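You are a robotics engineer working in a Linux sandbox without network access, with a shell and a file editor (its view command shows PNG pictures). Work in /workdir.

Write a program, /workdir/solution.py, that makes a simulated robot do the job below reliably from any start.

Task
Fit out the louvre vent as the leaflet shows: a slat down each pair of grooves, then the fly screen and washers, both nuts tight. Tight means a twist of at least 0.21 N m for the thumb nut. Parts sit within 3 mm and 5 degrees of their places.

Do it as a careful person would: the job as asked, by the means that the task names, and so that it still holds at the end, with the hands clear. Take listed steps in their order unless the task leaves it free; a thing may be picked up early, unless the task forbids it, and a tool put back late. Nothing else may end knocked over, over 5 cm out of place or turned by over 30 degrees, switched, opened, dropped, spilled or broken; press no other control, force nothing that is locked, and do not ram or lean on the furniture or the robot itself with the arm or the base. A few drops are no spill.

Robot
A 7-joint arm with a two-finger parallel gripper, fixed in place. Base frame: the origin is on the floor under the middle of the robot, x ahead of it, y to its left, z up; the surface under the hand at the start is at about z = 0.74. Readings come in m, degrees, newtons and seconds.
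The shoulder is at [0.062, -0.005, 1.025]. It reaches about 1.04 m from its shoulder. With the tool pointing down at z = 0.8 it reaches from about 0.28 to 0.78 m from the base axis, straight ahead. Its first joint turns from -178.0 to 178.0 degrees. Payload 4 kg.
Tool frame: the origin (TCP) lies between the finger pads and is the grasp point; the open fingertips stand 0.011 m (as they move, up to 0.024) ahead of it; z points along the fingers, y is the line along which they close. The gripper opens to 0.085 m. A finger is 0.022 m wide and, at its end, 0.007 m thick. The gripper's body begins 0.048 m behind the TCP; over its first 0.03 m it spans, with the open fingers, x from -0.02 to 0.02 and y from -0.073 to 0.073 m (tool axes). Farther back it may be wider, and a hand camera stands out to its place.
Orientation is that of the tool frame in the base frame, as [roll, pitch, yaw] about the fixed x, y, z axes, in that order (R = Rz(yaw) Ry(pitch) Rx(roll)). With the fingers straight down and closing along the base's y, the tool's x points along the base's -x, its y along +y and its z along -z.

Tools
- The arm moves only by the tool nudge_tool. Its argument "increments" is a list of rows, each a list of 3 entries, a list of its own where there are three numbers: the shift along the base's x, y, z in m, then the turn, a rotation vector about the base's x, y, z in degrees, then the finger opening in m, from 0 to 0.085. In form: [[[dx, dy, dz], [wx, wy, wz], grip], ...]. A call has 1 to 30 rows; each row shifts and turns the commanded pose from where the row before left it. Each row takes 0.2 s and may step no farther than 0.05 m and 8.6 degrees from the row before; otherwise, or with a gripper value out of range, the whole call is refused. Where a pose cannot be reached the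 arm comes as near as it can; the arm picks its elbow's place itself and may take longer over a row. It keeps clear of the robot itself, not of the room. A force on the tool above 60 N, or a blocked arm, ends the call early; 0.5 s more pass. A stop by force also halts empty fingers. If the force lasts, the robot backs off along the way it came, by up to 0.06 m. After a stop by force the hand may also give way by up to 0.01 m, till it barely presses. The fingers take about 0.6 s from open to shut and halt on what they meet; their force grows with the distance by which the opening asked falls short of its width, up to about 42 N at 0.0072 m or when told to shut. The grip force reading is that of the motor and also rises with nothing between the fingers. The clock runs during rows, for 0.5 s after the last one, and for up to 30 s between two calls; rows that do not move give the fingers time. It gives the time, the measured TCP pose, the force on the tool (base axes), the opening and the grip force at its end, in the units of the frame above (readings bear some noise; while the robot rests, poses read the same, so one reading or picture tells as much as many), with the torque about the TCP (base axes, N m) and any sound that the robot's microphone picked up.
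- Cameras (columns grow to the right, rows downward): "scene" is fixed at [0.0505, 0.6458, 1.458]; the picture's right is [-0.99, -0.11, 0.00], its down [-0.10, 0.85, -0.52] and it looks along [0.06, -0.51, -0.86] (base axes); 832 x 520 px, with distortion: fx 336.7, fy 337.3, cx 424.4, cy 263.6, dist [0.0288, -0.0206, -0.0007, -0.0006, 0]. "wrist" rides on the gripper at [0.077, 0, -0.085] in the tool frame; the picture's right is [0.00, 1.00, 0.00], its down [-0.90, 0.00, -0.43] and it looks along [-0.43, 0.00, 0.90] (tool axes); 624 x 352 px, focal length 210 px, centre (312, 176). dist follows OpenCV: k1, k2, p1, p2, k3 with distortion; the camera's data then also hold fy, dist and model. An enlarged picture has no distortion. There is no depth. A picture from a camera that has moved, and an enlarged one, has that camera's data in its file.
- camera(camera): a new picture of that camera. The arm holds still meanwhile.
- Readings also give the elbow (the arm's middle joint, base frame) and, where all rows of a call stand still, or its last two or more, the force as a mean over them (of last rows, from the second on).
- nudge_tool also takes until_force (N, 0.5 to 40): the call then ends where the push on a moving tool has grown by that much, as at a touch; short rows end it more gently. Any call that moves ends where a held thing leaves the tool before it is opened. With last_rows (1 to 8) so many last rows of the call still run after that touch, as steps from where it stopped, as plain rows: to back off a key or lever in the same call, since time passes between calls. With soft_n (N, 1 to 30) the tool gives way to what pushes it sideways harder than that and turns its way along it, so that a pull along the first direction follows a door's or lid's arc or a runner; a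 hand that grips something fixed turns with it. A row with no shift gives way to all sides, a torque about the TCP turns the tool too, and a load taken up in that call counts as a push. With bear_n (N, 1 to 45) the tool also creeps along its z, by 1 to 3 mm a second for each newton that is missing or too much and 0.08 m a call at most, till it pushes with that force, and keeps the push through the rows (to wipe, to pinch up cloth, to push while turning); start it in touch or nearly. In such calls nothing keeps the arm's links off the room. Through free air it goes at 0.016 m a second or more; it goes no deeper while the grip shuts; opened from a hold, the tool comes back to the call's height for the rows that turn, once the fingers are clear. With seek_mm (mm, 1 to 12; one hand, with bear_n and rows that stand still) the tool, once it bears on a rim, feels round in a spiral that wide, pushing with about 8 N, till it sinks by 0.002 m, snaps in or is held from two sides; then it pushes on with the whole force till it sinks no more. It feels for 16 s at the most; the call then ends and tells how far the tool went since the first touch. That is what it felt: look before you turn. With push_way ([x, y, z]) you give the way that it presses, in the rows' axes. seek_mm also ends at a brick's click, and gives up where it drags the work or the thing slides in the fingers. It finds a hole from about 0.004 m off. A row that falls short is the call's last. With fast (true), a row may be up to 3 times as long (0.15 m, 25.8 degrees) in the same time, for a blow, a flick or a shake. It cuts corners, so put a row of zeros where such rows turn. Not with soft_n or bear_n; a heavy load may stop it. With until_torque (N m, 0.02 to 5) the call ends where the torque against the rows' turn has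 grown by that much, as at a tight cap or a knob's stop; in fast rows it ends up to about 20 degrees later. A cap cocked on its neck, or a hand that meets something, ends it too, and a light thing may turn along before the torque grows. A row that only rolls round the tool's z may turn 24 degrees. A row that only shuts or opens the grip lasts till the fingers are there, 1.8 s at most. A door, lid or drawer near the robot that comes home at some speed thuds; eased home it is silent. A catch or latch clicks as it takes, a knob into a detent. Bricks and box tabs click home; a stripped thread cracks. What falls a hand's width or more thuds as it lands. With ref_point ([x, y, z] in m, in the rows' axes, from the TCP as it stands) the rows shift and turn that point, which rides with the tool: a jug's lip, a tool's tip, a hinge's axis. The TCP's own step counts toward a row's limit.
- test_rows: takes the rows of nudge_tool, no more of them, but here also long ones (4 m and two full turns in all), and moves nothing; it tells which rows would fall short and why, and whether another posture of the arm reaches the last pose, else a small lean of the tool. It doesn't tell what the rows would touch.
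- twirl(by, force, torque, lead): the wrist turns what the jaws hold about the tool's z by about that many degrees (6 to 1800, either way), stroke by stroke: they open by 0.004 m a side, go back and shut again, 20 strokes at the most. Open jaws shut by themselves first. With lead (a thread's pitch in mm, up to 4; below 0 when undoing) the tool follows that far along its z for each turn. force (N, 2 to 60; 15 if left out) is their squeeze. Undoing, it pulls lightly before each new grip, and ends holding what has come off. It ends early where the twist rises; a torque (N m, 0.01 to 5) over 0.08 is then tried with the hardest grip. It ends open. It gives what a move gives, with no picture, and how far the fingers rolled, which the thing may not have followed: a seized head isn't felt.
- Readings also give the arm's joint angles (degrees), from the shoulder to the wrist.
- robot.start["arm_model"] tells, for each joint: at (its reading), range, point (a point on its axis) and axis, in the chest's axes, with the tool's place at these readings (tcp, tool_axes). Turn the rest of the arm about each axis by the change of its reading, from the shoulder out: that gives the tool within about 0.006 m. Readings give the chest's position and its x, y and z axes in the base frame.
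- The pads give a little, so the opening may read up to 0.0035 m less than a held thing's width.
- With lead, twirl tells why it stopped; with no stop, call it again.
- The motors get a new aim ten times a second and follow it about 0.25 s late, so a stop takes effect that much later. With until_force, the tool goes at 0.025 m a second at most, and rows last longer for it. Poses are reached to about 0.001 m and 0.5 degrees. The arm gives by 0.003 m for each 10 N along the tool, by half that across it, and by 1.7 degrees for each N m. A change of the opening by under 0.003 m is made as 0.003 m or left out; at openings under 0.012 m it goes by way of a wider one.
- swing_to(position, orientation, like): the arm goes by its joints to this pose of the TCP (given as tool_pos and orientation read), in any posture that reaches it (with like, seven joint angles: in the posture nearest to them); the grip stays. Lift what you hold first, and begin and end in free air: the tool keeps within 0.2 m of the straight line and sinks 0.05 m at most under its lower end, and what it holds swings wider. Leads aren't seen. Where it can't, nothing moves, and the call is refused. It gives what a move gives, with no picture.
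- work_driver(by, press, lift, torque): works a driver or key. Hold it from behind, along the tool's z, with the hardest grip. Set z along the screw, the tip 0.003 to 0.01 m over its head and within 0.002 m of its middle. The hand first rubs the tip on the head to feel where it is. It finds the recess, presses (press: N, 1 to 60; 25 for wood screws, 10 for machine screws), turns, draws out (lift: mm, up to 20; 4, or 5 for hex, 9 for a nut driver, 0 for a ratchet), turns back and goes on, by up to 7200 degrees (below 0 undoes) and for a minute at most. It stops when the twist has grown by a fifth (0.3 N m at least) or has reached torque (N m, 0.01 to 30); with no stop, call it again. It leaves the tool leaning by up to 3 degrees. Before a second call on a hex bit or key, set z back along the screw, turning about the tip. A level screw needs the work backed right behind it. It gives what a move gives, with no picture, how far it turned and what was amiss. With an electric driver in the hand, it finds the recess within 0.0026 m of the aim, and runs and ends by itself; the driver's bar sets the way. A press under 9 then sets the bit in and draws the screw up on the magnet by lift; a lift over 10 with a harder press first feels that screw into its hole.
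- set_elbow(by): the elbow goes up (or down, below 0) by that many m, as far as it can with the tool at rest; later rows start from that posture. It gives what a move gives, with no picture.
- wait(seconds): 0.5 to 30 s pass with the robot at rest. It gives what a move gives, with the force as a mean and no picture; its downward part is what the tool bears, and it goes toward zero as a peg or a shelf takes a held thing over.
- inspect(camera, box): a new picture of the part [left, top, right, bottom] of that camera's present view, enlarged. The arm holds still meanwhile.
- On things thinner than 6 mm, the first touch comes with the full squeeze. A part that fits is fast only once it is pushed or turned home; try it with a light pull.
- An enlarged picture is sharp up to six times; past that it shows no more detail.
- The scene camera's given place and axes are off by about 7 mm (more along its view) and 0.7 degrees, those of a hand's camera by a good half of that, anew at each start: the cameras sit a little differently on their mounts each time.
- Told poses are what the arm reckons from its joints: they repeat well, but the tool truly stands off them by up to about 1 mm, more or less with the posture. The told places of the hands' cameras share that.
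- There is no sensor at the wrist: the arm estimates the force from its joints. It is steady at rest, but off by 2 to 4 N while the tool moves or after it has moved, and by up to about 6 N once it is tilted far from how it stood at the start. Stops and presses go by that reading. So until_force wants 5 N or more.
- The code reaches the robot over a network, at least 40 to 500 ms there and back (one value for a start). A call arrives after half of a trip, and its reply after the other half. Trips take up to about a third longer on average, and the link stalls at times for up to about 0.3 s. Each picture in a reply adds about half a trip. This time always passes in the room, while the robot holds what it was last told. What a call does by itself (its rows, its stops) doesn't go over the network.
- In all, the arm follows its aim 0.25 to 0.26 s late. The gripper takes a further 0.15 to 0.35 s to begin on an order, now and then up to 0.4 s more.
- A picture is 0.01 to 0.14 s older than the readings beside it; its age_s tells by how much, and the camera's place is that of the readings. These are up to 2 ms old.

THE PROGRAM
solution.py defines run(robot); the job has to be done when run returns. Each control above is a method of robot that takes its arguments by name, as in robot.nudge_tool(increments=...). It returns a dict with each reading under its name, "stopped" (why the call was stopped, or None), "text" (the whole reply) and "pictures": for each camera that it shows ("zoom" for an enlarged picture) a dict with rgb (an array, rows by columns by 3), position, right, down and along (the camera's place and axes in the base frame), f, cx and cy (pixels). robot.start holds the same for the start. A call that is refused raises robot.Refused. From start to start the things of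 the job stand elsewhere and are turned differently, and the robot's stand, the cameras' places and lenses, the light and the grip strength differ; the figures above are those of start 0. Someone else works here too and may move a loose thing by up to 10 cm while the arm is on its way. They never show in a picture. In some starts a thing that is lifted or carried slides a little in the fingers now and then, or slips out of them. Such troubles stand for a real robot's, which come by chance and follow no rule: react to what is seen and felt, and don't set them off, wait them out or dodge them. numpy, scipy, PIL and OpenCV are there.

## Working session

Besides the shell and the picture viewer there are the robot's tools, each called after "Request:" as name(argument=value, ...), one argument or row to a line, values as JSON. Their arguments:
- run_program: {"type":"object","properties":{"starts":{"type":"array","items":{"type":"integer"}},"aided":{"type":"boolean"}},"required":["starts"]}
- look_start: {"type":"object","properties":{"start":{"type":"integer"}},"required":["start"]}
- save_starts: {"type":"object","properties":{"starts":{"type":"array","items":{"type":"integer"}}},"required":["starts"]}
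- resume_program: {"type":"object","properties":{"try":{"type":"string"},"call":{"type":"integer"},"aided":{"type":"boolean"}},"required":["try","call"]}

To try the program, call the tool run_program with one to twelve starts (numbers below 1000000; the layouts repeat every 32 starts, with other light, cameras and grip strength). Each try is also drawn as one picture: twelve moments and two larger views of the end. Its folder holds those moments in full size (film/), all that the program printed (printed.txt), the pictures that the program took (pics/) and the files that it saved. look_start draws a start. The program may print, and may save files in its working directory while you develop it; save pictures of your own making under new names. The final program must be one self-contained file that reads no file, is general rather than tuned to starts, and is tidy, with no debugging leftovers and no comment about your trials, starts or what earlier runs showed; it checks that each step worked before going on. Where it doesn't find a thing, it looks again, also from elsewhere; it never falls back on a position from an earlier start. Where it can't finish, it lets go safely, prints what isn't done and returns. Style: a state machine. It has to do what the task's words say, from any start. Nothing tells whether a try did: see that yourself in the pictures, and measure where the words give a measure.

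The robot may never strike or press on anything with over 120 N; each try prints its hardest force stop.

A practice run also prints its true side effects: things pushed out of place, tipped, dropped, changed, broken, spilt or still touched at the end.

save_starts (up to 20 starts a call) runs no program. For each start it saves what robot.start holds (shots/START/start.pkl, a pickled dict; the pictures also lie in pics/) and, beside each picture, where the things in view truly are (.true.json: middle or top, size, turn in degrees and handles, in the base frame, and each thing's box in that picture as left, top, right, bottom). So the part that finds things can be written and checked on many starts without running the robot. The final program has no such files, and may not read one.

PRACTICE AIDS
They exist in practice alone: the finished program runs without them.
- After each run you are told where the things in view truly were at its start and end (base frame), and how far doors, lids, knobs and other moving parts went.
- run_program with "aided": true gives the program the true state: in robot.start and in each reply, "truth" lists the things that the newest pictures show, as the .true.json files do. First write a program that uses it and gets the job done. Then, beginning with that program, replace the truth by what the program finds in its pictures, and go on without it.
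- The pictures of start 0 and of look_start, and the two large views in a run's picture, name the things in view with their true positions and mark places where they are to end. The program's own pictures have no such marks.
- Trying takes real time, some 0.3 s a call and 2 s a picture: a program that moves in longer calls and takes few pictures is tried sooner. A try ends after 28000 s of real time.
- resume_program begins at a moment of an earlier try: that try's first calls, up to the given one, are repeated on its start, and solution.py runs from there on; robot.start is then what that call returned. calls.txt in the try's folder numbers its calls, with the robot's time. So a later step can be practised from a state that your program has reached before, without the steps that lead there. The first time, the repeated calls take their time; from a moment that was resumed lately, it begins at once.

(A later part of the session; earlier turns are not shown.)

Request:
run_program(
  starts=[0,1],
  aided=true,
)

```text
start 0: the program ran to its end; ended at 150 s after 82 calls; force stops 0; side effects: none; picture: runs/011_start0/film.png
truly, at the start (base frame, m): louvre slat middle [0.312, 0.433, 0.775], turned -93.0 degrees; louvre slat middle [0.358, 0.43, 0.775], turned -93.0 degrees; louvre slat middle [0.404, 0.428, 0.775], turned -93.0 degrees; louvre slat middle [0.45, 0.426, 0.775], turned -93.0 degrees; louvre slat middle [0.496, 0.423, 0.775], turned -93.0 degrees; louvre slat middle [0.542, 0.421, 0.775], turned -93.0 degrees; fly screen middle [0.444, -0.16, 0.755], turned -94.0 degrees; rubber washer middle [0.668, -0.256, 0.744], turned 113.0 degrees; rubber washer middle [0.636, 0.091, 0.744], turned 62.0 degrees; thumb nut middle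 [0.684, -0.162, 0.748], turned -6.0 degrees; thumb nut middle [0.663, -0.037, 0.748], turned -91.0 degrees; louvre frame middle [0.45, 0.15, 0.782], turned -90.0 degrees; slat rack middle [0.427, 0.427, 0.753], turned -93.0 degrees; leaflet middle [0.78, 0.228, 0.873], turned -86.0 degrees
truly, at the end (base frame, m): louvre slat middle [0.346, 0.153, 0.791], turned 106.0 degrees; louvre slat middle [0.358, 0.43, 0.775], turned -93.0 degrees; louvre slat middle [0.404, 0.428, 0.775], turned -93.0 degrees; louvre slat middle [0.45, 0.426, 0.775], turned -93.0 degrees; louvre slat middle [0.496, 0.423, 0.775], turned -93.0 degrees; louvre slat middle [0.542, 0.421, 0.775], turned -93.0 degrees; fly screen middle [0.444, -0.16, 0.755], turned -94.0 degrees; rubber washer middle [0.668, -0.256, 0.744], turned 113.0 degrees; thumb nut middle [0.684, -0.162, 0.748], turned -6.0 degrees; thumb nut middle [0.663, -0.037, 0.748], turned -91.0 degrees; louvre frame middle [0.45, 0.15, 0.782], turned -90.0 degrees; slat rack middle [0.427, 0.427, 0.753], turned -93.0 degrees
stopped: no clear way to the next place

start 1: the program ran to its end; ended at 148 s after 93 calls; force stops 0; side effects: none; picture: runs/011_start1/film.png
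truly, at the start (base frame, m): louvre slat middle [0.428, 0.331, 0.775], turned -89.0 degrees; louvre slat middle [0.474, 0.331, 0.775], turned -89.0 degrees; louvre slat middle [0.52, 0.332, 0.775], turned -89.0 degrees; louvre slat middle [0.566, 0.333, 0.775], turned -89.0 degrees; louvre slat middle [0.612, 0.334, 0.775], turned -89.0 degrees; louvre slat middle [0.658, 0.335, 0.775], turned -89.0 degrees; fly screen middle [0.472, -0.271, 0.755], turned -174.0 degrees; rubber washer middle [0.723, 0.014, 0.744], turned -65.0 degrees; rubber washer middle [0.723, -0.098, 0.744], turned -22.0 degrees; thumb nut middle [0.646, -0.287, 0.748], turned 137.0 degrees; thumb nut middle [0.721, -0.038, 0.748], turned 56.0 degrees
truly, at the end (base frame, m): louvre slat middle [0.403, 0.054, 0.79], turned 101.0 degrees; louvre slat middle [0.474, 0.331, 0.775], turned -89.0 degrees; louvre slat middle [0.52, 0.332, 0.775], turned -89.0 degrees; louvre slat middle [0.566, 0.333, 0.775], turned -89.0 degrees; louvre slat middle [0.612, 0.334, 0.775], turned -89.0 degrees; louvre slat middle [0.658, 0.335, 0.775], turned -89.0 degrees; fly screen middle [0.472, -0.271, 0.755], turned -174.0 degrees; rubber washer middle [0.723, 0.014, 0.744], turned -65.0 degrees; rubber washer middle [0.723, -0.098, 0.744], turned -22.0 degrees; thumb nut middle [0.646, -0.287, 0.748], turned 137.0 degrees; thumb nut middle [0.721, -0.038, 0.748], turned 56.0 degrees; louvre frame middle [0.5, 0.05, 0.782], turned -90.0 degrees; slat rack middle [0.543, 0.333, 0.753], turned -89.0 degrees
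stopped: no clear way to the next place
```

```bash
cd /workdir && ls && wc -l src/*.py && cat runs/011_start0/log.txt | tail -60
```

```text
build.py
collect.py
ds.py
geo0.py
held.py
k0_-0.5.npy
k0_0.npy
kin0.py
kin1.py
lay.py
layouts.py
lib0.py
m1.py
m2.py
m3.py
m_scene0.png
m_scene1.png
m_scene2.png
m_scene3.png
m_wrist0.png
m_wrist1.png
m_wrist2.png
m_wrist3.png
mont.py
mounts.pkl
pics
rec.py
replay.py
runs
shim.py
shots
slides.py
solution.py
src
start0
summ.py
t0.py
t1.py
t10.py
t11.py
t2.py
t3.py
t4.py
t5.py
t6.py
t7.py
t8.py
t9.py
v1.png
v2.png
v3.png
   39 src/00_head.py
  134 src/10_arm.py
   35 src/15_hand.py
  198 src/20_see.py
   66 src/25_things.py
   51 src/30_bench.py
  188 src/40_move.py
  103 src/50_plan.py
  506 src/60_job.py
 1320 total
0 0s STATE survey
2 4s travel [0.4840 0.0154 1.12] q [-5.95 16.92 0.0000 74.45 -11.06 91.80 105.91] got [0.3550 0.1806 1.10 -0.1464 -0.4432 0.2988 0.3872]
3 4s fit [-1.90 -1.69 2.63 0.00 0.00 -0.02] sup 1.00 220 doubt [0.17 0.20 0.40 0.00 0.00 0.10] views (3) survey
3 4s STATE calibrate
6 16s travel [0.4736 0.1472 1.12] q [22.72 9.20 0.0000 84.02 4.55 76.19 -23.42] got [-0.2221 0.0003 0.3000 -0.1205 -0.4523 0.1052 0.8206]
7 16s fit [-0.86 6.89 0.00 0.00 0.00 0.28] sup 0.99 144 doubt [0.17 0.51 0.00 0.00 0.00 0.08] views (7) <genexpr>
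7 16s fit [1.58 0.93 0.00 0.00 0.00 0.27] sup 0.72 104 doubt [0.19 0.97 0.00 0.00 0.00 0.10] views (7) <genexpr>
7 16s fit [-0.58 -7.39 0.00 0.00 0.00 0.27] sup 0.67 96 doubt [0.20 0.93 0.00 0.00 0.00 0.11] views (7) <genexpr>
10 26s travel [0.3799 0.2689 0.9258] q [64.20 37.18 0.0000 92.93 34.30 78.35 -139.42] got [0.9002 -0.1774 1.40 0.3720 -0.3004 -0.7453 0.4219]
12 29s travel [0.4143 0.2109 0.9735] q [42.82 20.17 0.0000 98.24 17.66 66.22 -110.04] got [-0.6156 0.0325 -0.7000 -0.1377 0.3415 0.0819 -0.1616]
15 35s travel [0.4434 0.1511 0.9882] q [19.69 19.00 0.0000 94.54 -2.61 68.99 -43.10] got [-0.8918 0.2002 -0.9000 -0.2418 0.3080 0.2065 0.0026]
17 38s travel [0.3943 -0.0032 0.9793] q [1.44 0.5996 0.0000 120.63 2.91 47.50 -12.59] got [3.06 -0.1996 3.80 0.0664 -0.5140 0.0966 0.6933]
19 41s travel [0.4587 0.1498 0.9883] q [20.60 24.97 0.0000 85.88 -0.0000 77.65 0.0000] got [-0.6004 0.1272 -0.9000 -0.1759 0.5000 0.0487 -0.7000]
21 44s travel [0.4149 0.2621 0.9793] q [34.20 14.45 0.0000 103.99 -4.18 50.59 18.74] got [-1.10 0.0455 -1.30 -0.0855 0.6782 0.1091 -0.3442]
23 47s travel [0.4481 0.1387 0.9882] q [21.51 19.00 0.0000 94.54 2.61 68.99 43.10] got [-0.1089 0.0002 0.2000 0.0582 -0.1080 -0.1935 0.2974]
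26 53s travel [0.4683 0.0597 0.9664] q [-6.88 22.49 0.0000 97.95 -22.17 67.89 117.42] got [-2.12 -0.0894 -2.90 -0.0462 1.17 -0.4894 -1.22]
27 53s fit [-3.17 3.09 -2.01 0.00 0.00 0.06] sup 0.99 1892 doubt [0.06 0.06 0.21 0.00 0.00 0.04] views (20 22 24 27) calibrate
27 53s groove shade 0.6219
27 53s groove shade 0.8866
27 53s fit [0.02 -0.01 0.06 0.00 0.00 -0.01] sup 0.99 3549 doubt [0.05 0.05 0.16 0.00 0.00 0.03] views (20 22 24 27) calibrate
27 53s mount [-2.98 -1.63 0.9367 0.2497 0.0655 -0.0624] vent [0.4488 0.1503 0.7957] 0.0306 10
27 53s fit [-0.90 1.72 0.00 0.00 0.00 0.36] sup 0.86 697 doubt [0.08 0.24 0.00 0.00 0.00 0.04] views (20 22 24 27) <genexpr>
27 53s fit [-0.52 -4.51 0.00 0.00 0.00 0.35] sup 0.71 567 doubt [0.08 0.47 0.00 0.00 0.00 0.05] views (20 22 24 27) <genexpr>
27 53s fit [0.41 -5.05 0.00 0.00 0.00 0.41] sup 0.75 578 doubt [0.09 0.25 0.00 0.00 0.00 0.05] views (20 22 24 27) <genexpr>
27 53s STATE choose_step
27 53s STATE find_slats
32 74s travel [0.3787 0.4637 1.04] q [58.77 45.73 0.0000 38.98 6.15 105.08 -147.65] got [0.6255 -0.2269 2.30 0.5222 -1.55 -0.4784 0.9513]
33 74s fit [0.97 -0.40 0.00 0.00 0.00 0.03] sup 0.97 118 doubt [0.38 0.20 0.00 0.00 0.00 0.20] views (33) find_slats
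33 74s fit [0.34 0.03 0.00 0.00 0.00 0.08] sup 1.00 122 doubt [0.40 0.17 0.00 0.00 0.00 0.17] views (33) find_slats
33 74s fit [0.24 0.20 0.00 0.00 0.00 0.18] sup 1.00 122 doubt [0.40 0.17 0.00 0.00 0.00 0.16] views (33) find_slats
33 74s fit [1.06 0.05 0.00 0.00 0.00 0.09] sup 1.00 108 doubt [0.43 0.19 0.00 0.00 0.00 0.20] views (33) find_slats
33 74s fit [0.59 -1.40 0.00 0.00 0.00 0.16] sup 0.92 112 doubt [0.58 0.16 0.00 0.00 0.00 0.16] views (33) find_slats
33 74s fit [-0.34 1.42 0.00 0.00 0.00 0.08] sup 0.98 103 doubt [0.43 0.19 0.00 0.00 0.00 0.19] views (33) find_slats
33 74s slats 6 ([0.3572 0.4303 0.8027] [0.4488 0.4257 0.8027] [0.4946 0.4236 0.8027] [0.4028 0.4284 0.8027] [0.5402 0.4198 0.8027] [0.3113 0.4331 0.8027])
33 74s STATE choose_step
33 74s STATE take_slat
33 74s plan 0 slat 5 -1 0.0260 (30 0.0000 16.00 16 139.46)
38 93s travel [0.3153 0.5108 0.8630] q [62.16 34.20 10.00 106.84 -59.97 24.36 84.55] got [-0.2639 -0.1972 0.0000 0.0630 0.4701 0.3421 -0.4493]
40 95s fit [0.20 0.43 0.00 0.00 0.00 -0.48] sup 1.00 36 doubt [0.27 0.84 0.00 0.00 0.00 0.62] views (40) take_slat
41 95s fit [-0.02 0.09 0.00 0.00 0.00 -0.02] sup 1.00 60 doubt [0.05 0.45 0.00 0.00 0.00 0.30] views (40 41) take_slat
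51 106s fit [-1.12 -0.53 0.00 0.00 0.00 0.24] sup 1.00 88 doubt [0.04 0.14 0.00 0.00 0.00 0.09] views (50 51) take_slat
51 106s fit [-0.04 -0.59 -1.73 0.00 0.00 0.29] sup 0.99 148 doubt [0.05 0.14 0.10 0.00 0.00 0.09] views (40 41 50 51) take_slat
55 110s fit [-0.87 0.21 3.93 0.00 1.83 -0.25] sup 1.00 232 doubt [0.28 0.02 0.62 0.00 0.61 0.02] views (54 55) <genexpr>
55 110s fit [-0.87 0.20 9.84 0.00 1.77 -0.25] sup 1.00 232 doubt [0.28 0.02 0.62 0.00 0.61 0.02] views (54 55) <genexpr>
56 115s STATE insert_slat
59 125s travel [0.3017 0.1500 0.8943] q [73.94 26.83 0.0000 129.08 45.49 59.71 150.07] got [-2.54 0.0732 -3.10 -0.0750 1.11 0.8922 -1.07]
61 125s fit [4.24 -0.19 -24.61 0.00 -15.65 0.17] sup 0.92 222 doubt [0.30 0.03 0.91 0.00 0.92 0.03] views (60 61) <genexpr>
61 125s fit [4.18 -0.19 -18.50 0.00 -15.61 0.17] sup 0.91 222 doubt [0.31 0.03 0.93 0.00 0.93 0.03] views (60 61) <genexpr>
61 125s slat moved [2.90 -0.0105 -26.81] [-0.0532 -15.57 0.1454] low [17.39 -0.0415 -78.83]
62 125s fit [-0.44 -0.45 0.00 0.00 0.00 0.00] sup 1.00 22 doubt [0.03 0.04 0.00 0.00 0.00 0.00] views (62) slat_end
64 129s fit [0.13 0.59 -0.57 0.00 0.00 0.00] sup 0.89 259 doubt [0.21 0.14 0.20 0.00 0.00 0.07] views (64) measure_vent
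73 138s fit [-0.57 -0.40 0.00 0.00 0.00 0.00] sup 0.95 21 doubt [0.03 0.04 0.00 0.00 0.00 0.00] views (73) slat_end
73 138s enter 0.0000 0.0070 at [0.5460 -0.0341 -7.65] rise -0.1361 [0.2000 0.0000 -1.80]
75 140s fit [-0.65 -0.41 0.00 0.00 0.00 0.00] sup 0.95 21 doubt [0.03 0.04 0.00 0.00 0.00 0.00] views (75) slat_end
75 140s enter 0.0000 0.0360 at [-0.4503 -0.3627 -36.80] rise -0.2088 [1.40 -2.20 -2.40]
78 146s STATE inspect_slats
78 146s SETBACK no clear way to the next place
82 149s END real 111.90 cpu 7.92
```

```bash
cd /workdir && cat src/00_head.py src/10_arm.py src/15_hand.py
```

```text
"""Fit out the louvre vent: six slats, the fly screen, two washers and two thumb nuts.

A state machine does the job. Things are found and measured with the wrist camera, by
fitting their known outlines to the pictures. The vent's own axes are u (toward its TOP
mark), v (to the left of that) and up, from the middle of its top face.
"""

import itertools

import cv2
import numpy as np
from scipy.spatial.transform import Rotation

# ---------------------------------------------------------------- the kit (m, degrees)

TABLE_Z = 0.74

VENT_OUTER = (0.150, 0.130)
VENT_INNER = (0.115, 0.095)
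VENT_HEIGHT = 0.055
GROOVE_U = -0.1025 + 0.034 * np.arange(6)      # where each groove crosses the top face
GROOVE_TILT = 35.0
GROOVE_END = 0.103
STUD_V = (0.114, -0.114)
STUD_HEIGHT = 0.030

SLAT_HALF = 0.102
SLAT_THICK = 0.006
SLAT_WIDE = 0.054
SLAT_RACKED = 0.062                            # its upper edge over the table, in the rack

SCREEN_HALF = 0.125
SCREEN_THICK = 0.008
HANDLE_HALF = (0.030, 0.007)
HANDLE_HEIGHT = 0.022

LEAFLET_HALF = 0.21
LEAFLET_LENGTH = 0.30
LEAFLET_LEAN = 28.0
# ---------------------------------------------------------------- geometry

UP = np.array([0.0, 0.0, 1.0])


def unit(v):
    v = np.asarray(v, float)
    return v / np.linalg.norm(v, axis=-1, keepdims=True)


def turn(axis, degrees):
    return Rotation.from_euler(axis, degrees, degrees=True).as_matrix()


def rotvec(matrix):
    return Rotation.from_matrix(matrix).as_rotvec(degrees=True)


def from_rotvec(degrees):
    return Rotation.from_rotvec(degrees, degrees=True).as_matrix()


def wrap(degrees, period=360.0):
    return (degrees + period / 2) % period - period / 2


def bearing(v):
    return float(np.degrees(np.arctan2(v[1], v[0])))


def along_bearing(degrees):
    return turn("z", degrees)[:, 0]


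def hand_axes(heading, lean=0.0):
    """Fingers down, the camera side toward `heading`, the tips leaned that way."""
    return turn("z", heading) @ turn("y", -lean) @ np.diag([1.0, -1.0, -1.0])


class Pose:
    """A place `p` and the axes `R` that stand there."""

    def __init__(self, p, R=None):
        self.p = np.array(p, float)
        self.R = np.eye(3) if R is None else np.array(R, float)

    @staticmethod
    def flat(x, y, z, yaw):
        return Pose([x, y, z], turn("z", yaw))

    def __mul__(self, other):
        return Pose(self.out(other.p), self.R @ other.R)

    def inverse(self):
        return Pose(-self.p @ self.R, self.R.T)

    def out(self, points):
        return np.asarray(points, float) @ self.R.T + self.p

    def into(self, points):
        return (np.asarray(points, float) - self.p) @ self.R

    def shifted(self, by):
        return Pose(self.p + by, self.R)

    def adjusted(self, x):
        """Shifted by x[:3] (mm) and turned by x[3:6] (degrees) in its own axes."""
        return self * Pose(np.asarray(x[:3]) * 1e-3, from_rotvec(x[3:6]))

    @property
    def yaw(self):
        return bearing(self.R[:, 0])


# ---------------------------------------------------------------- the arm's reach

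class Kinematics:
    """The arm as shoulder, elbow and wrist, sized from the robot's own model."""

    TWISTS = np.arange(-90.0, 91.0, 10.0)      # of the third joint, which swings the elbow aside

    def __init__(self, start):
        model = start["arm_model"]
        points = np.array(model["point"]) + start["chest position"]
        self.shoulder = np.array([points[0, 0], points[0, 1], points[1, 2]])
        self.upper = np.linalg.norm(points[3] - points[1])
        self.fore = np.linalg.norm(points[5] - points[3])
        self.hand = np.linalg.norm(np.array(model["tcp"]) + start["chest position"] - points[5])
        self.limit = np.array(model["range"])[:, 1]

    def azimuth(self, p):
        return bearing(np.asarray(p) - self.shoulder)

    def postures(self, pose):
        """For each twist: the joint angles that reach a pose, and their slack, the degrees left
        to a joint's limit, to a straightened joint or to an elbow that swings low or behind."""
        reach = pose.p - self.hand * pose.R[:, 2] - self.shoulder
        fold = (reach @ reach - self.upper ** 2 - self.fore ** 2) / (2 * self.upper * self.fore)
        bend, twist = np.arccos(np.clip(fold, -1, 1)), np.radians(self.TWISTS)
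        aside = -self.fore * np.sin(bend) * np.sin(twist)
        ahead = np.sqrt(np.maximum(reach[:2] @ reach[:2] - aside ** 2, 0))
        pan = np.arctan2(reach[1], reach[0]) - np.arctan2(aside, ahead)
        tilt = np.arctan2(ahead, reach[2]) - np.arctan2(self.fore * np.sin(bend) * np.cos(twist),
                                                        self.upper + self.fore * np.cos(bend))
        upper = Rotation.from_euler("ZYZ", np.c_[pan, tilt, -twist]).as_matrix()
        M = (upper @ turn("y", np.degrees(bend))).transpose(0, 2, 1) @ (pose.R * [-1, -1, 1])
        q = np.degrees(np.c_[pan, tilt, twist, bend + 0 * twist, -np.arctan2(M[:, 1, 2], M[:, 0, 2]),
                             np.arccos(np.clip(M[:, 2, 2], -1, 1)), -np.arctan2(M[:, 2, 1], -M[:, 2, 0])])
        room = (self.limit - np.abs(q)) * [1, 1, 1, 2, 1, 1, 1]
        elbow = self.upper * upper[:, :, 2]
        return q, np.c_[room, q[:, 3] - 10, q[:, 5], 300 * (elbow[:, ::2] - [-0.1, 0.05]), 300 * ahead - 30].min(1)

    def choices(self, *poses):
        """The postures at the first pose, each with the slack that it keeps through all the poses."""
        every = [self.postures(pose) for pose in poses]
        first = every[0][0]
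        return first, np.min([np.where(np.abs(q - first).max(1) > 150, -90.0, slack) for q, slack in every], 0)

    def posture(self, *poses):
        """The best of those postures, and its slack."""
        q, slack = self.choices(*poses)
        best = np.argmax(self.merit(slack))
        return q[best], slack[best]

    def merit(self, slack):
        return np.minimum(slack, 25) - 0.08 * abs(self.TWISTS)

    def tool(self, q):
        R = turn("ZYZ", [q[0], q[1], -q[2]])
        p = self.shoulder + self.upper * R[:, 2]
        R = R @ turn("y", q[3])
        p = p + self.fore * R[:, 2]
        R = R @ turn("ZYZ", [-q[4], q[5], -q[6]])
        return Pose(p + self.hand * R[:, 2], R @ np.diag([-1.0, -1.0, 1.0]))
# ---------------------------------------------------------------- the hand's shape

CAMERA_LEAN = 25.5                             # with this lean the camera looks straight down
CAMERA = Pose([0.0768, 0.0, -0.0847], turn("y", -CAMERA_LEAN) @ turn("z", 90))


def fingertip(gap):
    """How far the fingertips stand ahead of the TCP."""
    return float(np.interp(gap, [0.025, 0.04, 0.06, 0.085], [0.024, 0.0223, 0.0185, 0.011]))


def finger_boxes(gap):
    """The fingers and their links as boxes (lower and upper corner, tool axes)."""
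    tip, inner = fingertip(gap), gap / 2
    left = [[[-0.011, inner, tip - 0.020], [0.011, inner + 0.008, tip]],
            [[-0.011, inner, tip - 0.038], [0.011, inner + 0.013, tip - 0.020]],
            [[-0.014, inner, tip - 0.046], [0.014, inner + 0.024, tip - 0.038]],
            [[-0.020, inner, tip - 0.058], [0.020, inner + 0.033, tip - 0.046]],
            [[-0.020, 0.0, tip - 0.072], [0.020, min(inner + 0.046, 0.075), tip - 0.058]],
            [[-0.020, 0.0, -0.078], [0.020, 0.064 + 0.12 * gap, -0.048]]]
    return np.vstack([left, np.sort(np.array(left) * [1, -1, 1], 1)])


def hand_boxes(gap):
    """All of the hand up to the wrist: fingers, body, camera and forward arm link."""
    return np.vstack([finger_boxes(gap),
                      [[[-0.038, -0.055, -0.110], [0.038, 0.055, -0.072]],
                       [[-0.055, -0.045, -0.150], [0.045, 0.045, -0.110]],
                       [[0.060, -0.018, -0.118], [0.100, 0.018, -0.078]],
                       [[0.000, -0.047, -0.200], [0.085, 0.047, -0.135]],
                       [[-0.047, -0.047, -0.360], [0.047, 0.047, -0.150]]]])


def corners(box):
    return np.array(list(itertools.product(*np.transpose(box))))
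```

```bash
cd /workdir && cat src/40_move.py src/50_plan.py
```

```text
# ---------------------------------------------------------------- moving and looking

class Setback(Exception):
    """A step did not go as planned."""


class Arm:
    """The robot's controls, and its latest readings."""

    def __init__(self, robot):
        self.robot = robot
        self.kin = Kinematics(robot.start)
        self.bench = Bench(self.kin.shoulder)
        self.mount = np.zeros(6)
        self.load = None                       # the held thing: its pose in the tool's axes, and its box
        self.offsets = [np.zeros(6)]           # of the tool's readings from the places told with the pictures
        self.read(robot.start)
        self.grip = min(self.gap, 0.085)
        self.wide = self.view(robot.start["pictures"]["wrist"])

    def read(self, reply):
        self.reading = Pose(reply["tool_pos"], turn("xyz", reply["orientation"]))
        offset = np.median(self.offsets, 0)
        self.pose = Pose(self.reading.p + offset[:3], from_rotvec(offset[3:]) @ self.reading.R)
        self.joints = np.array(reply["joint angles"])
        self.gap = reply["finger_gap"]
        self.force = np.array(reply["contact_force"])
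        self.stopped = reply["stopped"]
        return not self.stopped

    # -- short straight moves; each tells whether it ran to its end

    def step(self, shift, spin=(0, 0, 0), stride=0.012, **options):
        count = int(max(1, np.ceil(np.linalg.norm(shift) / stride), np.ceil(np.linalg.norm(spin) / 5)))
        row = [(np.array(shift) / count).tolist(), (np.array(spin) / count).tolist(), float(self.grip)]
        return all(self.read(self.robot.nudge_tool(increments=[row] * min(30, count - done), **options))
                   for done in range(0, count, 30))

    def move(self, goal, share=1.0, **options):
        shift, spin = goal.p - self.pose.p, rotvec(goal.R @ self.pose.R.T)
        return self.step(share * shift, share * spin, **options) and self.is_at(goal)

    def is_at(self, goal):
        return np.linalg.norm(goal.p - self.pose.p) < 0.005 and np.linalg.norm(rotvec(goal.R @ self.pose.R.T)) < 3

    def settle(self, goal, within=0.0003, point=(0, 0, 0)):
        """Works off what friction leaves of a move, until a point of the tool is where it should be."""
        for _ in range(6):
            if (np.linalg.norm(goal.out(point) - self.pose.out(point)) < within
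                    and np.linalg.norm(rotvec(goal.R @ self.pose.R.T)) < within * 800):
                break
            if not self.move(goal, 0.6):
                return False
        return True

    def jaws(self, opening):
        self.grip = opening
        self.step((0, 0, 0))
        if abs(self.gap - opening) > 0.0015:
            self.read(self.robot.wait(seconds=0.5))

    @property
    def held(self):
        """Where the held thing is."""
        return self.pose * self.load[0]

    def hold(self, pose, box=None):
        """Notes where the held thing is found to be."""
        self.load = (self.pose.inverse() * pose, self.load[1] if box is None else box)

    def carrying(self, pose):
        """The tool's pose that puts the held thing at a pose."""
        return pose * self.load[0].inverse()

    # -- long moves

    def clearance(self, pose, points):
        """Room round the hand and its load at a pose."""
        room = self.bench.clearance(pose, hand_boxes(self.gap), points)
        if self.load:
            room = min(room, self.bench.clearance(pose * self.load[0], self.load[1][None], points))
        return room

    def detours(self, goal):
        """Rows of poses toward a goal: straight, then ever higher, and nearer to or farther from the robot."""
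        first, last = (Rotation.from_matrix(pose.R * [1, -1, -1]).as_euler("ZXY", degrees=True)
                       for pose in (self.pose, goal))
        change = wrap(last - first)
        for lift, out in [(0, 0), (0.03, 0), (0.03, 0.04), (0.07, 0), (0.07, 0.06), (0.07, -0.06), (0.13, 0),
                          (0.13, 0.09), (0.13, -0.1), (0.2, 0), (0.2, -0.15), (0.3, -0.1)]:
            for swept in (change, change - [360 * np.sign(change[0]), 0, 0]):
                shares = np.linspace(0, 1, 4 + int(np.abs(swept).max() / 25 + np.linalg.norm(goal.p - self.pose.p) / 0.2))
                if lift:
                    shares = np.r_[0, np.linspace(0.03, 0.97, len(shares)), 1]
                poses = []
                for share in shares[1:-1]:
                    p = self.pose.p + share * (goal.p - self.pose.p) + lift * UP
                    poses.append(Pose(p + out * np.sin(np.pi * share) * along_bearing(self.kin.azimuth(p)),
                                      turn("ZXY", first + share * swept) * [1, -1, -1]))
                yield [self.pose, *poses, goal]

    def smoothest(self, poses, beyond):
        """The postures through a row of poses that turn the joints least and end well, with their cost."""
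        ways, costs = [[self.joints]], np.zeros(1)
        for pose in poses:
            q, slack = self.kin.choices(pose, *(beyond if pose is poses[-1] else ()))
            jump = np.abs(q[:, None] - [way[-1] for way in ways])
            total = np.where(jump.max(2) < 60, costs + 0.02 * jump.sum(2), np.inf)
            ways = [ways[i] + [posture] for i, posture in zip(total.argmin(1), q)]
            costs = np.where(slack > 2, total.min(1) + 0.3 * np.maximum(8 - slack, 0), np.inf)
        costs -= self.kin.merit(slack)
        return costs.min(), ways[costs.argmin()]

    def route(self, goal, beyond):
        """Poses and postures by which the hand and its load get to a goal with room round them."""
        points = self.bench.points()
        rooms = [self.clearance(pose, points) for pose in (self.pose, goal)]

        def is_clear(a, b):
            return np.abs(b - a).max() < 60 and all(
                self.clearance(self.kin.tool(q), points)
                > min(0.025, *(room - 0.004 + 0.0004 * np.abs(q - end).max() for end, room in zip((way[0], way[-1]), rooms)))
                for q in np.linspace(a, b, 3 + int(np.abs(b - a).max() / 3))[1:])

        ways = [(*self.smoothest(poses[1:], beyond), poses) for poses in self.detours(goal)]
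        for cost, way, poses in sorted(ways, key=lambda way: way[0]):
            if np.isfinite(cost) and all(map(is_clear, way, way[1:])):
                stops = [0]
                for i in range(1, len(way) - 1):
                    if not is_clear(way[stops[-1]], way[i + 1]):
                        stops.append(i)
                return [(poses[i], way[i]) for i in stops[1:] + [-1]]
        raise Setback("no clear way to the next place")

    def travel(self, goal, *beyond):
        """Goes through free air to a pose, in a posture that also suits the poses beyond it."""
        for pose, q in self.route(goal, beyond):
            self.swing(pose, q)
        note("travel", goal.p, "q", q, "got", self.joints - q)  #dev

    def swing(self, goal, posture):
        angles = Rotation.from_matrix(goal.R).as_euler("xyz", degrees=True)
        try:
            arrived = self.read(self.robot.swing_to(position=goal.p.tolist(), orientation=angles.tolist(),
                                                    like=posture.tolist()))
        except self.robot.Refused:
            note("swing refused", self.joints, posture)  #dev
            arrived = self.move(goal, stride=0.025)
        if not (arrived and self.is_at(goal)):
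            raise Setback("a move was cut short")

    # -- pictures

    def view_from(self, point, distance, heading, tilt=0.0):
        """The tool's pose from which a point shows above the fingers, `tilt` degrees off straight down."""
        axes = hand_axes(heading, CAMERA_LEAN + tilt - 14)
        return Pose(point - distance * hand_axes(heading, tilt)[:, 2] - axes @ CAMERA.p, axes)

    def can_stand(self, pose):
        return self.kin.posture(pose)[1] > 8 and self.clearance(pose, self.bench.points()) > 0.03

    def look_at(self, point, distance, *headings):
        """Goes to where the camera looks down on a point as nearly as it can, and takes a picture."""
        outward = self.kin.azimuth(point)
        for tilt, heading in itertools.product((0, 10, -10, 20, -20, 30), (*headings, outward)):
            pose = self.view_from(point, distance, heading, tilt)
            if self.can_stand(pose):
                self.travel(pose)
                return self.look()
        raise Setback("no place to look from")

    def view(self, picture, blur=0.7):
        """Takes in a picture. All places are reckoned as the pictures tell them, the tool's too."""
        view = View(picture, self.mount, self.gap, blur)
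        self.pose = view.tool
        self.offsets.append(np.r_[self.pose.p - self.reading.p, rotvec(self.pose.R @ self.reading.R.T)])
        note("view", view=view)  #dev
        return view

    def look(self, blur=0.7):
        return self.view(self.robot.camera(camera="wrist")["pictures"]["wrist"], blur)

    def zoom(self, point, times=6.0):
        """An enlarged picture round a point."""
        half = self.wide.size / times / 2
        middle = np.clip(self.wide.project(point, (self.pose * CAMERA).adjusted(self.mount)), half, self.wide.size - half)
        box = np.round([*(middle - half), *(middle + half)]).astype(int).tolist()
        return self.view(self.robot.inspect(camera="wrist", box=box)["pictures"]["zoom"])
# ---------------------------------------------------------------- choosing grips

SLAT_OPENING = 0.022
SLAT_RELEASE = 0.013
SLAT_BITE = 0.016                              # how far the pads reach over a slat's edge
SLAT_LIFT = 0.07
SLAT_END = np.array([SLAT_HALF - 0.008, 0, 0])
SLAT_SEATED = 0.0575                           # its lower edge down the groove, when home


def in_groove(vent, groove, side, depth, along=0.0):
    """A slat with its x toward `side` of v and its lower edge `depth` down a pair of grooves."""
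    mouth = Pose([GROOVE_U[groove], 0, 0], turn("y", -GROOVE_TILT) @ turn("z", 90 * side))
    return vent * mouth * Pose([along, 0, SLAT_WIDE - depth])


def way_into_groove(vent, groove, side):
    """A slat clear over the studs, then just over the mouths, then well down the grooves."""
    over = in_groove(vent, groove, side, -0.012)
    return over.shifted(0.035 * UP), over, in_groove(vent, groove, side, 0.03)


def slat_grip(lean, offset):
    """The tool's pose in a slat's axes. Leaning along the slat takes the wrist off the robot's body."""
    axes = hand_axes(0, lean)
    return Pose([-offset, 0, fingertip(0) * -axes[2, 2] + 0.011 * abs(axes[2, 0]) - SLAT_BITE], axes)


def release_depth(bench, vent, groove, side, grip):
    """How deep the hand can take a slat, or 0 if that is not deep enough."""
    points = bench.points()
    return next((depth for depth in np.arange(0.036, 0.019, -0.002) if bench.clearance(
        in_groove(vent, groove, side, depth) * grip, hand_boxes(SLAT_RELEASE), points) > 0.002), 0)


class SlatPlan:
    """Which slat goes into a groove, and how it is held."""

    def __init__(self, arm, vent, groove, slats):
        kin, bench = arm.kin, arm.bench
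        best = -np.inf
        for lean, offset in itertools.product(range(20, 61, 5), (0.0, 0.02, 0.04, 0.06)):
            if offset > 0.002 * (lean - 20):   # the slat's far end has to stay in the picture
                continue
            grip, puts, takes = slat_grip(lean, offset), [], []
            for side in (1, -1):
                q, slack = kin.posture(*(pose * grip for pose in way_into_groove(vent, groove, side)))
                depth = slack > 4 and release_depth(bench, vent, groove, side, grip)
                if depth:
                    puts.append((min(slack, 16) + 400 * depth, q, side, depth))
            for (name, slat), flip in itertools.product(slats.items() if puts else (), (0, 180)):
                slat = slat * Pose.flat(0, 0, 0, flip)
                outward = np.sign(slat.R[:, 1] @ (slat.p - kin.shoulder))
                for cant in (0, 3, 6, 9, 12):  # a slat at the edge of reach is taken a little askew
                    take = slat * Pose([0, 0, -0.008], turn("x", outward * cant)) * Pose([0, 0, 0.008]) * grip
                    q, slack = kin.posture(take, take * Pose(SLAT_LIFT * UP @ grip.R))
                    if slack > 8:
                        if bench.clearance(take, hand_boxes(SLAT_OPENING), bench.points(name)) > 0.004:
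                            takes.append((min(slack, 16) - 3 * cant, q, name, slat, slat.inverse() * take))
                        break
            for put, take in itertools.product(puts, takes):
                merit = put[0] + take[0] - 0.02 * np.abs(put[1] - take[1]).sum() - 60 * offset - 0.1 * lean
                if merit > best:
                    best = merit
                    self.grip, self.groove = grip, groove
                    self.side, self.depth = put[2:]
                    self.name, self.slat, self.take = take[2:]
                    self.dev = (lean, offset, put[0] - 400 * put[3], take[0], np.abs(put[1] - take[1]).max())  #dev
        if best == -np.inf:
            raise Setback("no slat can be brought to its grooves")


def ring_grip(kind, lean):
    """The tool's pose in a ring's axes, with the pads' lowest corner just over the ring's underside."""
    axes = hand_axes(0, lean)
    corner = axes @ [-0.011 * np.sign(lean), 0, fingertip(2 * kind.radius)]
    inset = -np.sign(lean) * max(0.005, 0.011 - 0.0004 * abs(lean))
    return Pose([inset, 0, 0.002 - kind.height] - corner, axes)


def on_stud(vent, stud, height, heading=0.0):
    return Pose.flat(*vent.out([0, STUD_V[stud], height]), heading)


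def plan_ring(arm, vent, kind, name, place, stud):
    """The ring's heading where it lies, the tool's pose in its axes, and its heading on the stud."""
    kin, bench = arm.kin, arm.bench
    hand, points = hand_boxes(kind.opening), bench.points(name)
    for lean in (0, 8, -8, 16, 24, -16, 32):
        grip, takes, puts = ring_grip(kind, lean), [], []
        for heading in range(0, 360, 10):
            poses = [Pose.flat(*place + rise * UP, heading) * grip for rise in (0.07, 0.04, 0.02, 0)]
            slack = kin.posture(*poses)[1]
            room = min(bench.clearance(pose, hand, points, table=False) for pose in poses) if slack > 6 else 0
            if room > 0.005:
                takes.append((min(slack, 25) + 1500 * min(room, 0.025), heading))
        for heading in vent.yaw + np.array([-90, 90]) * np.sign(STUD_V[stud]):
            if kin.posture(*(on_stud(vent, stud, h, heading) * grip for h in (0.09, kind.rest)))[1] > 8:
                puts.append(heading)
        if takes and puts:
            outward = kin.azimuth(place)
            return max(takes, key=lambda take: take[0] - 0.03 * abs(wrap(take[1] - outward)))[1], grip, puts[0]
    raise Setback(f"the hand has no room round the {kind.name}")
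```

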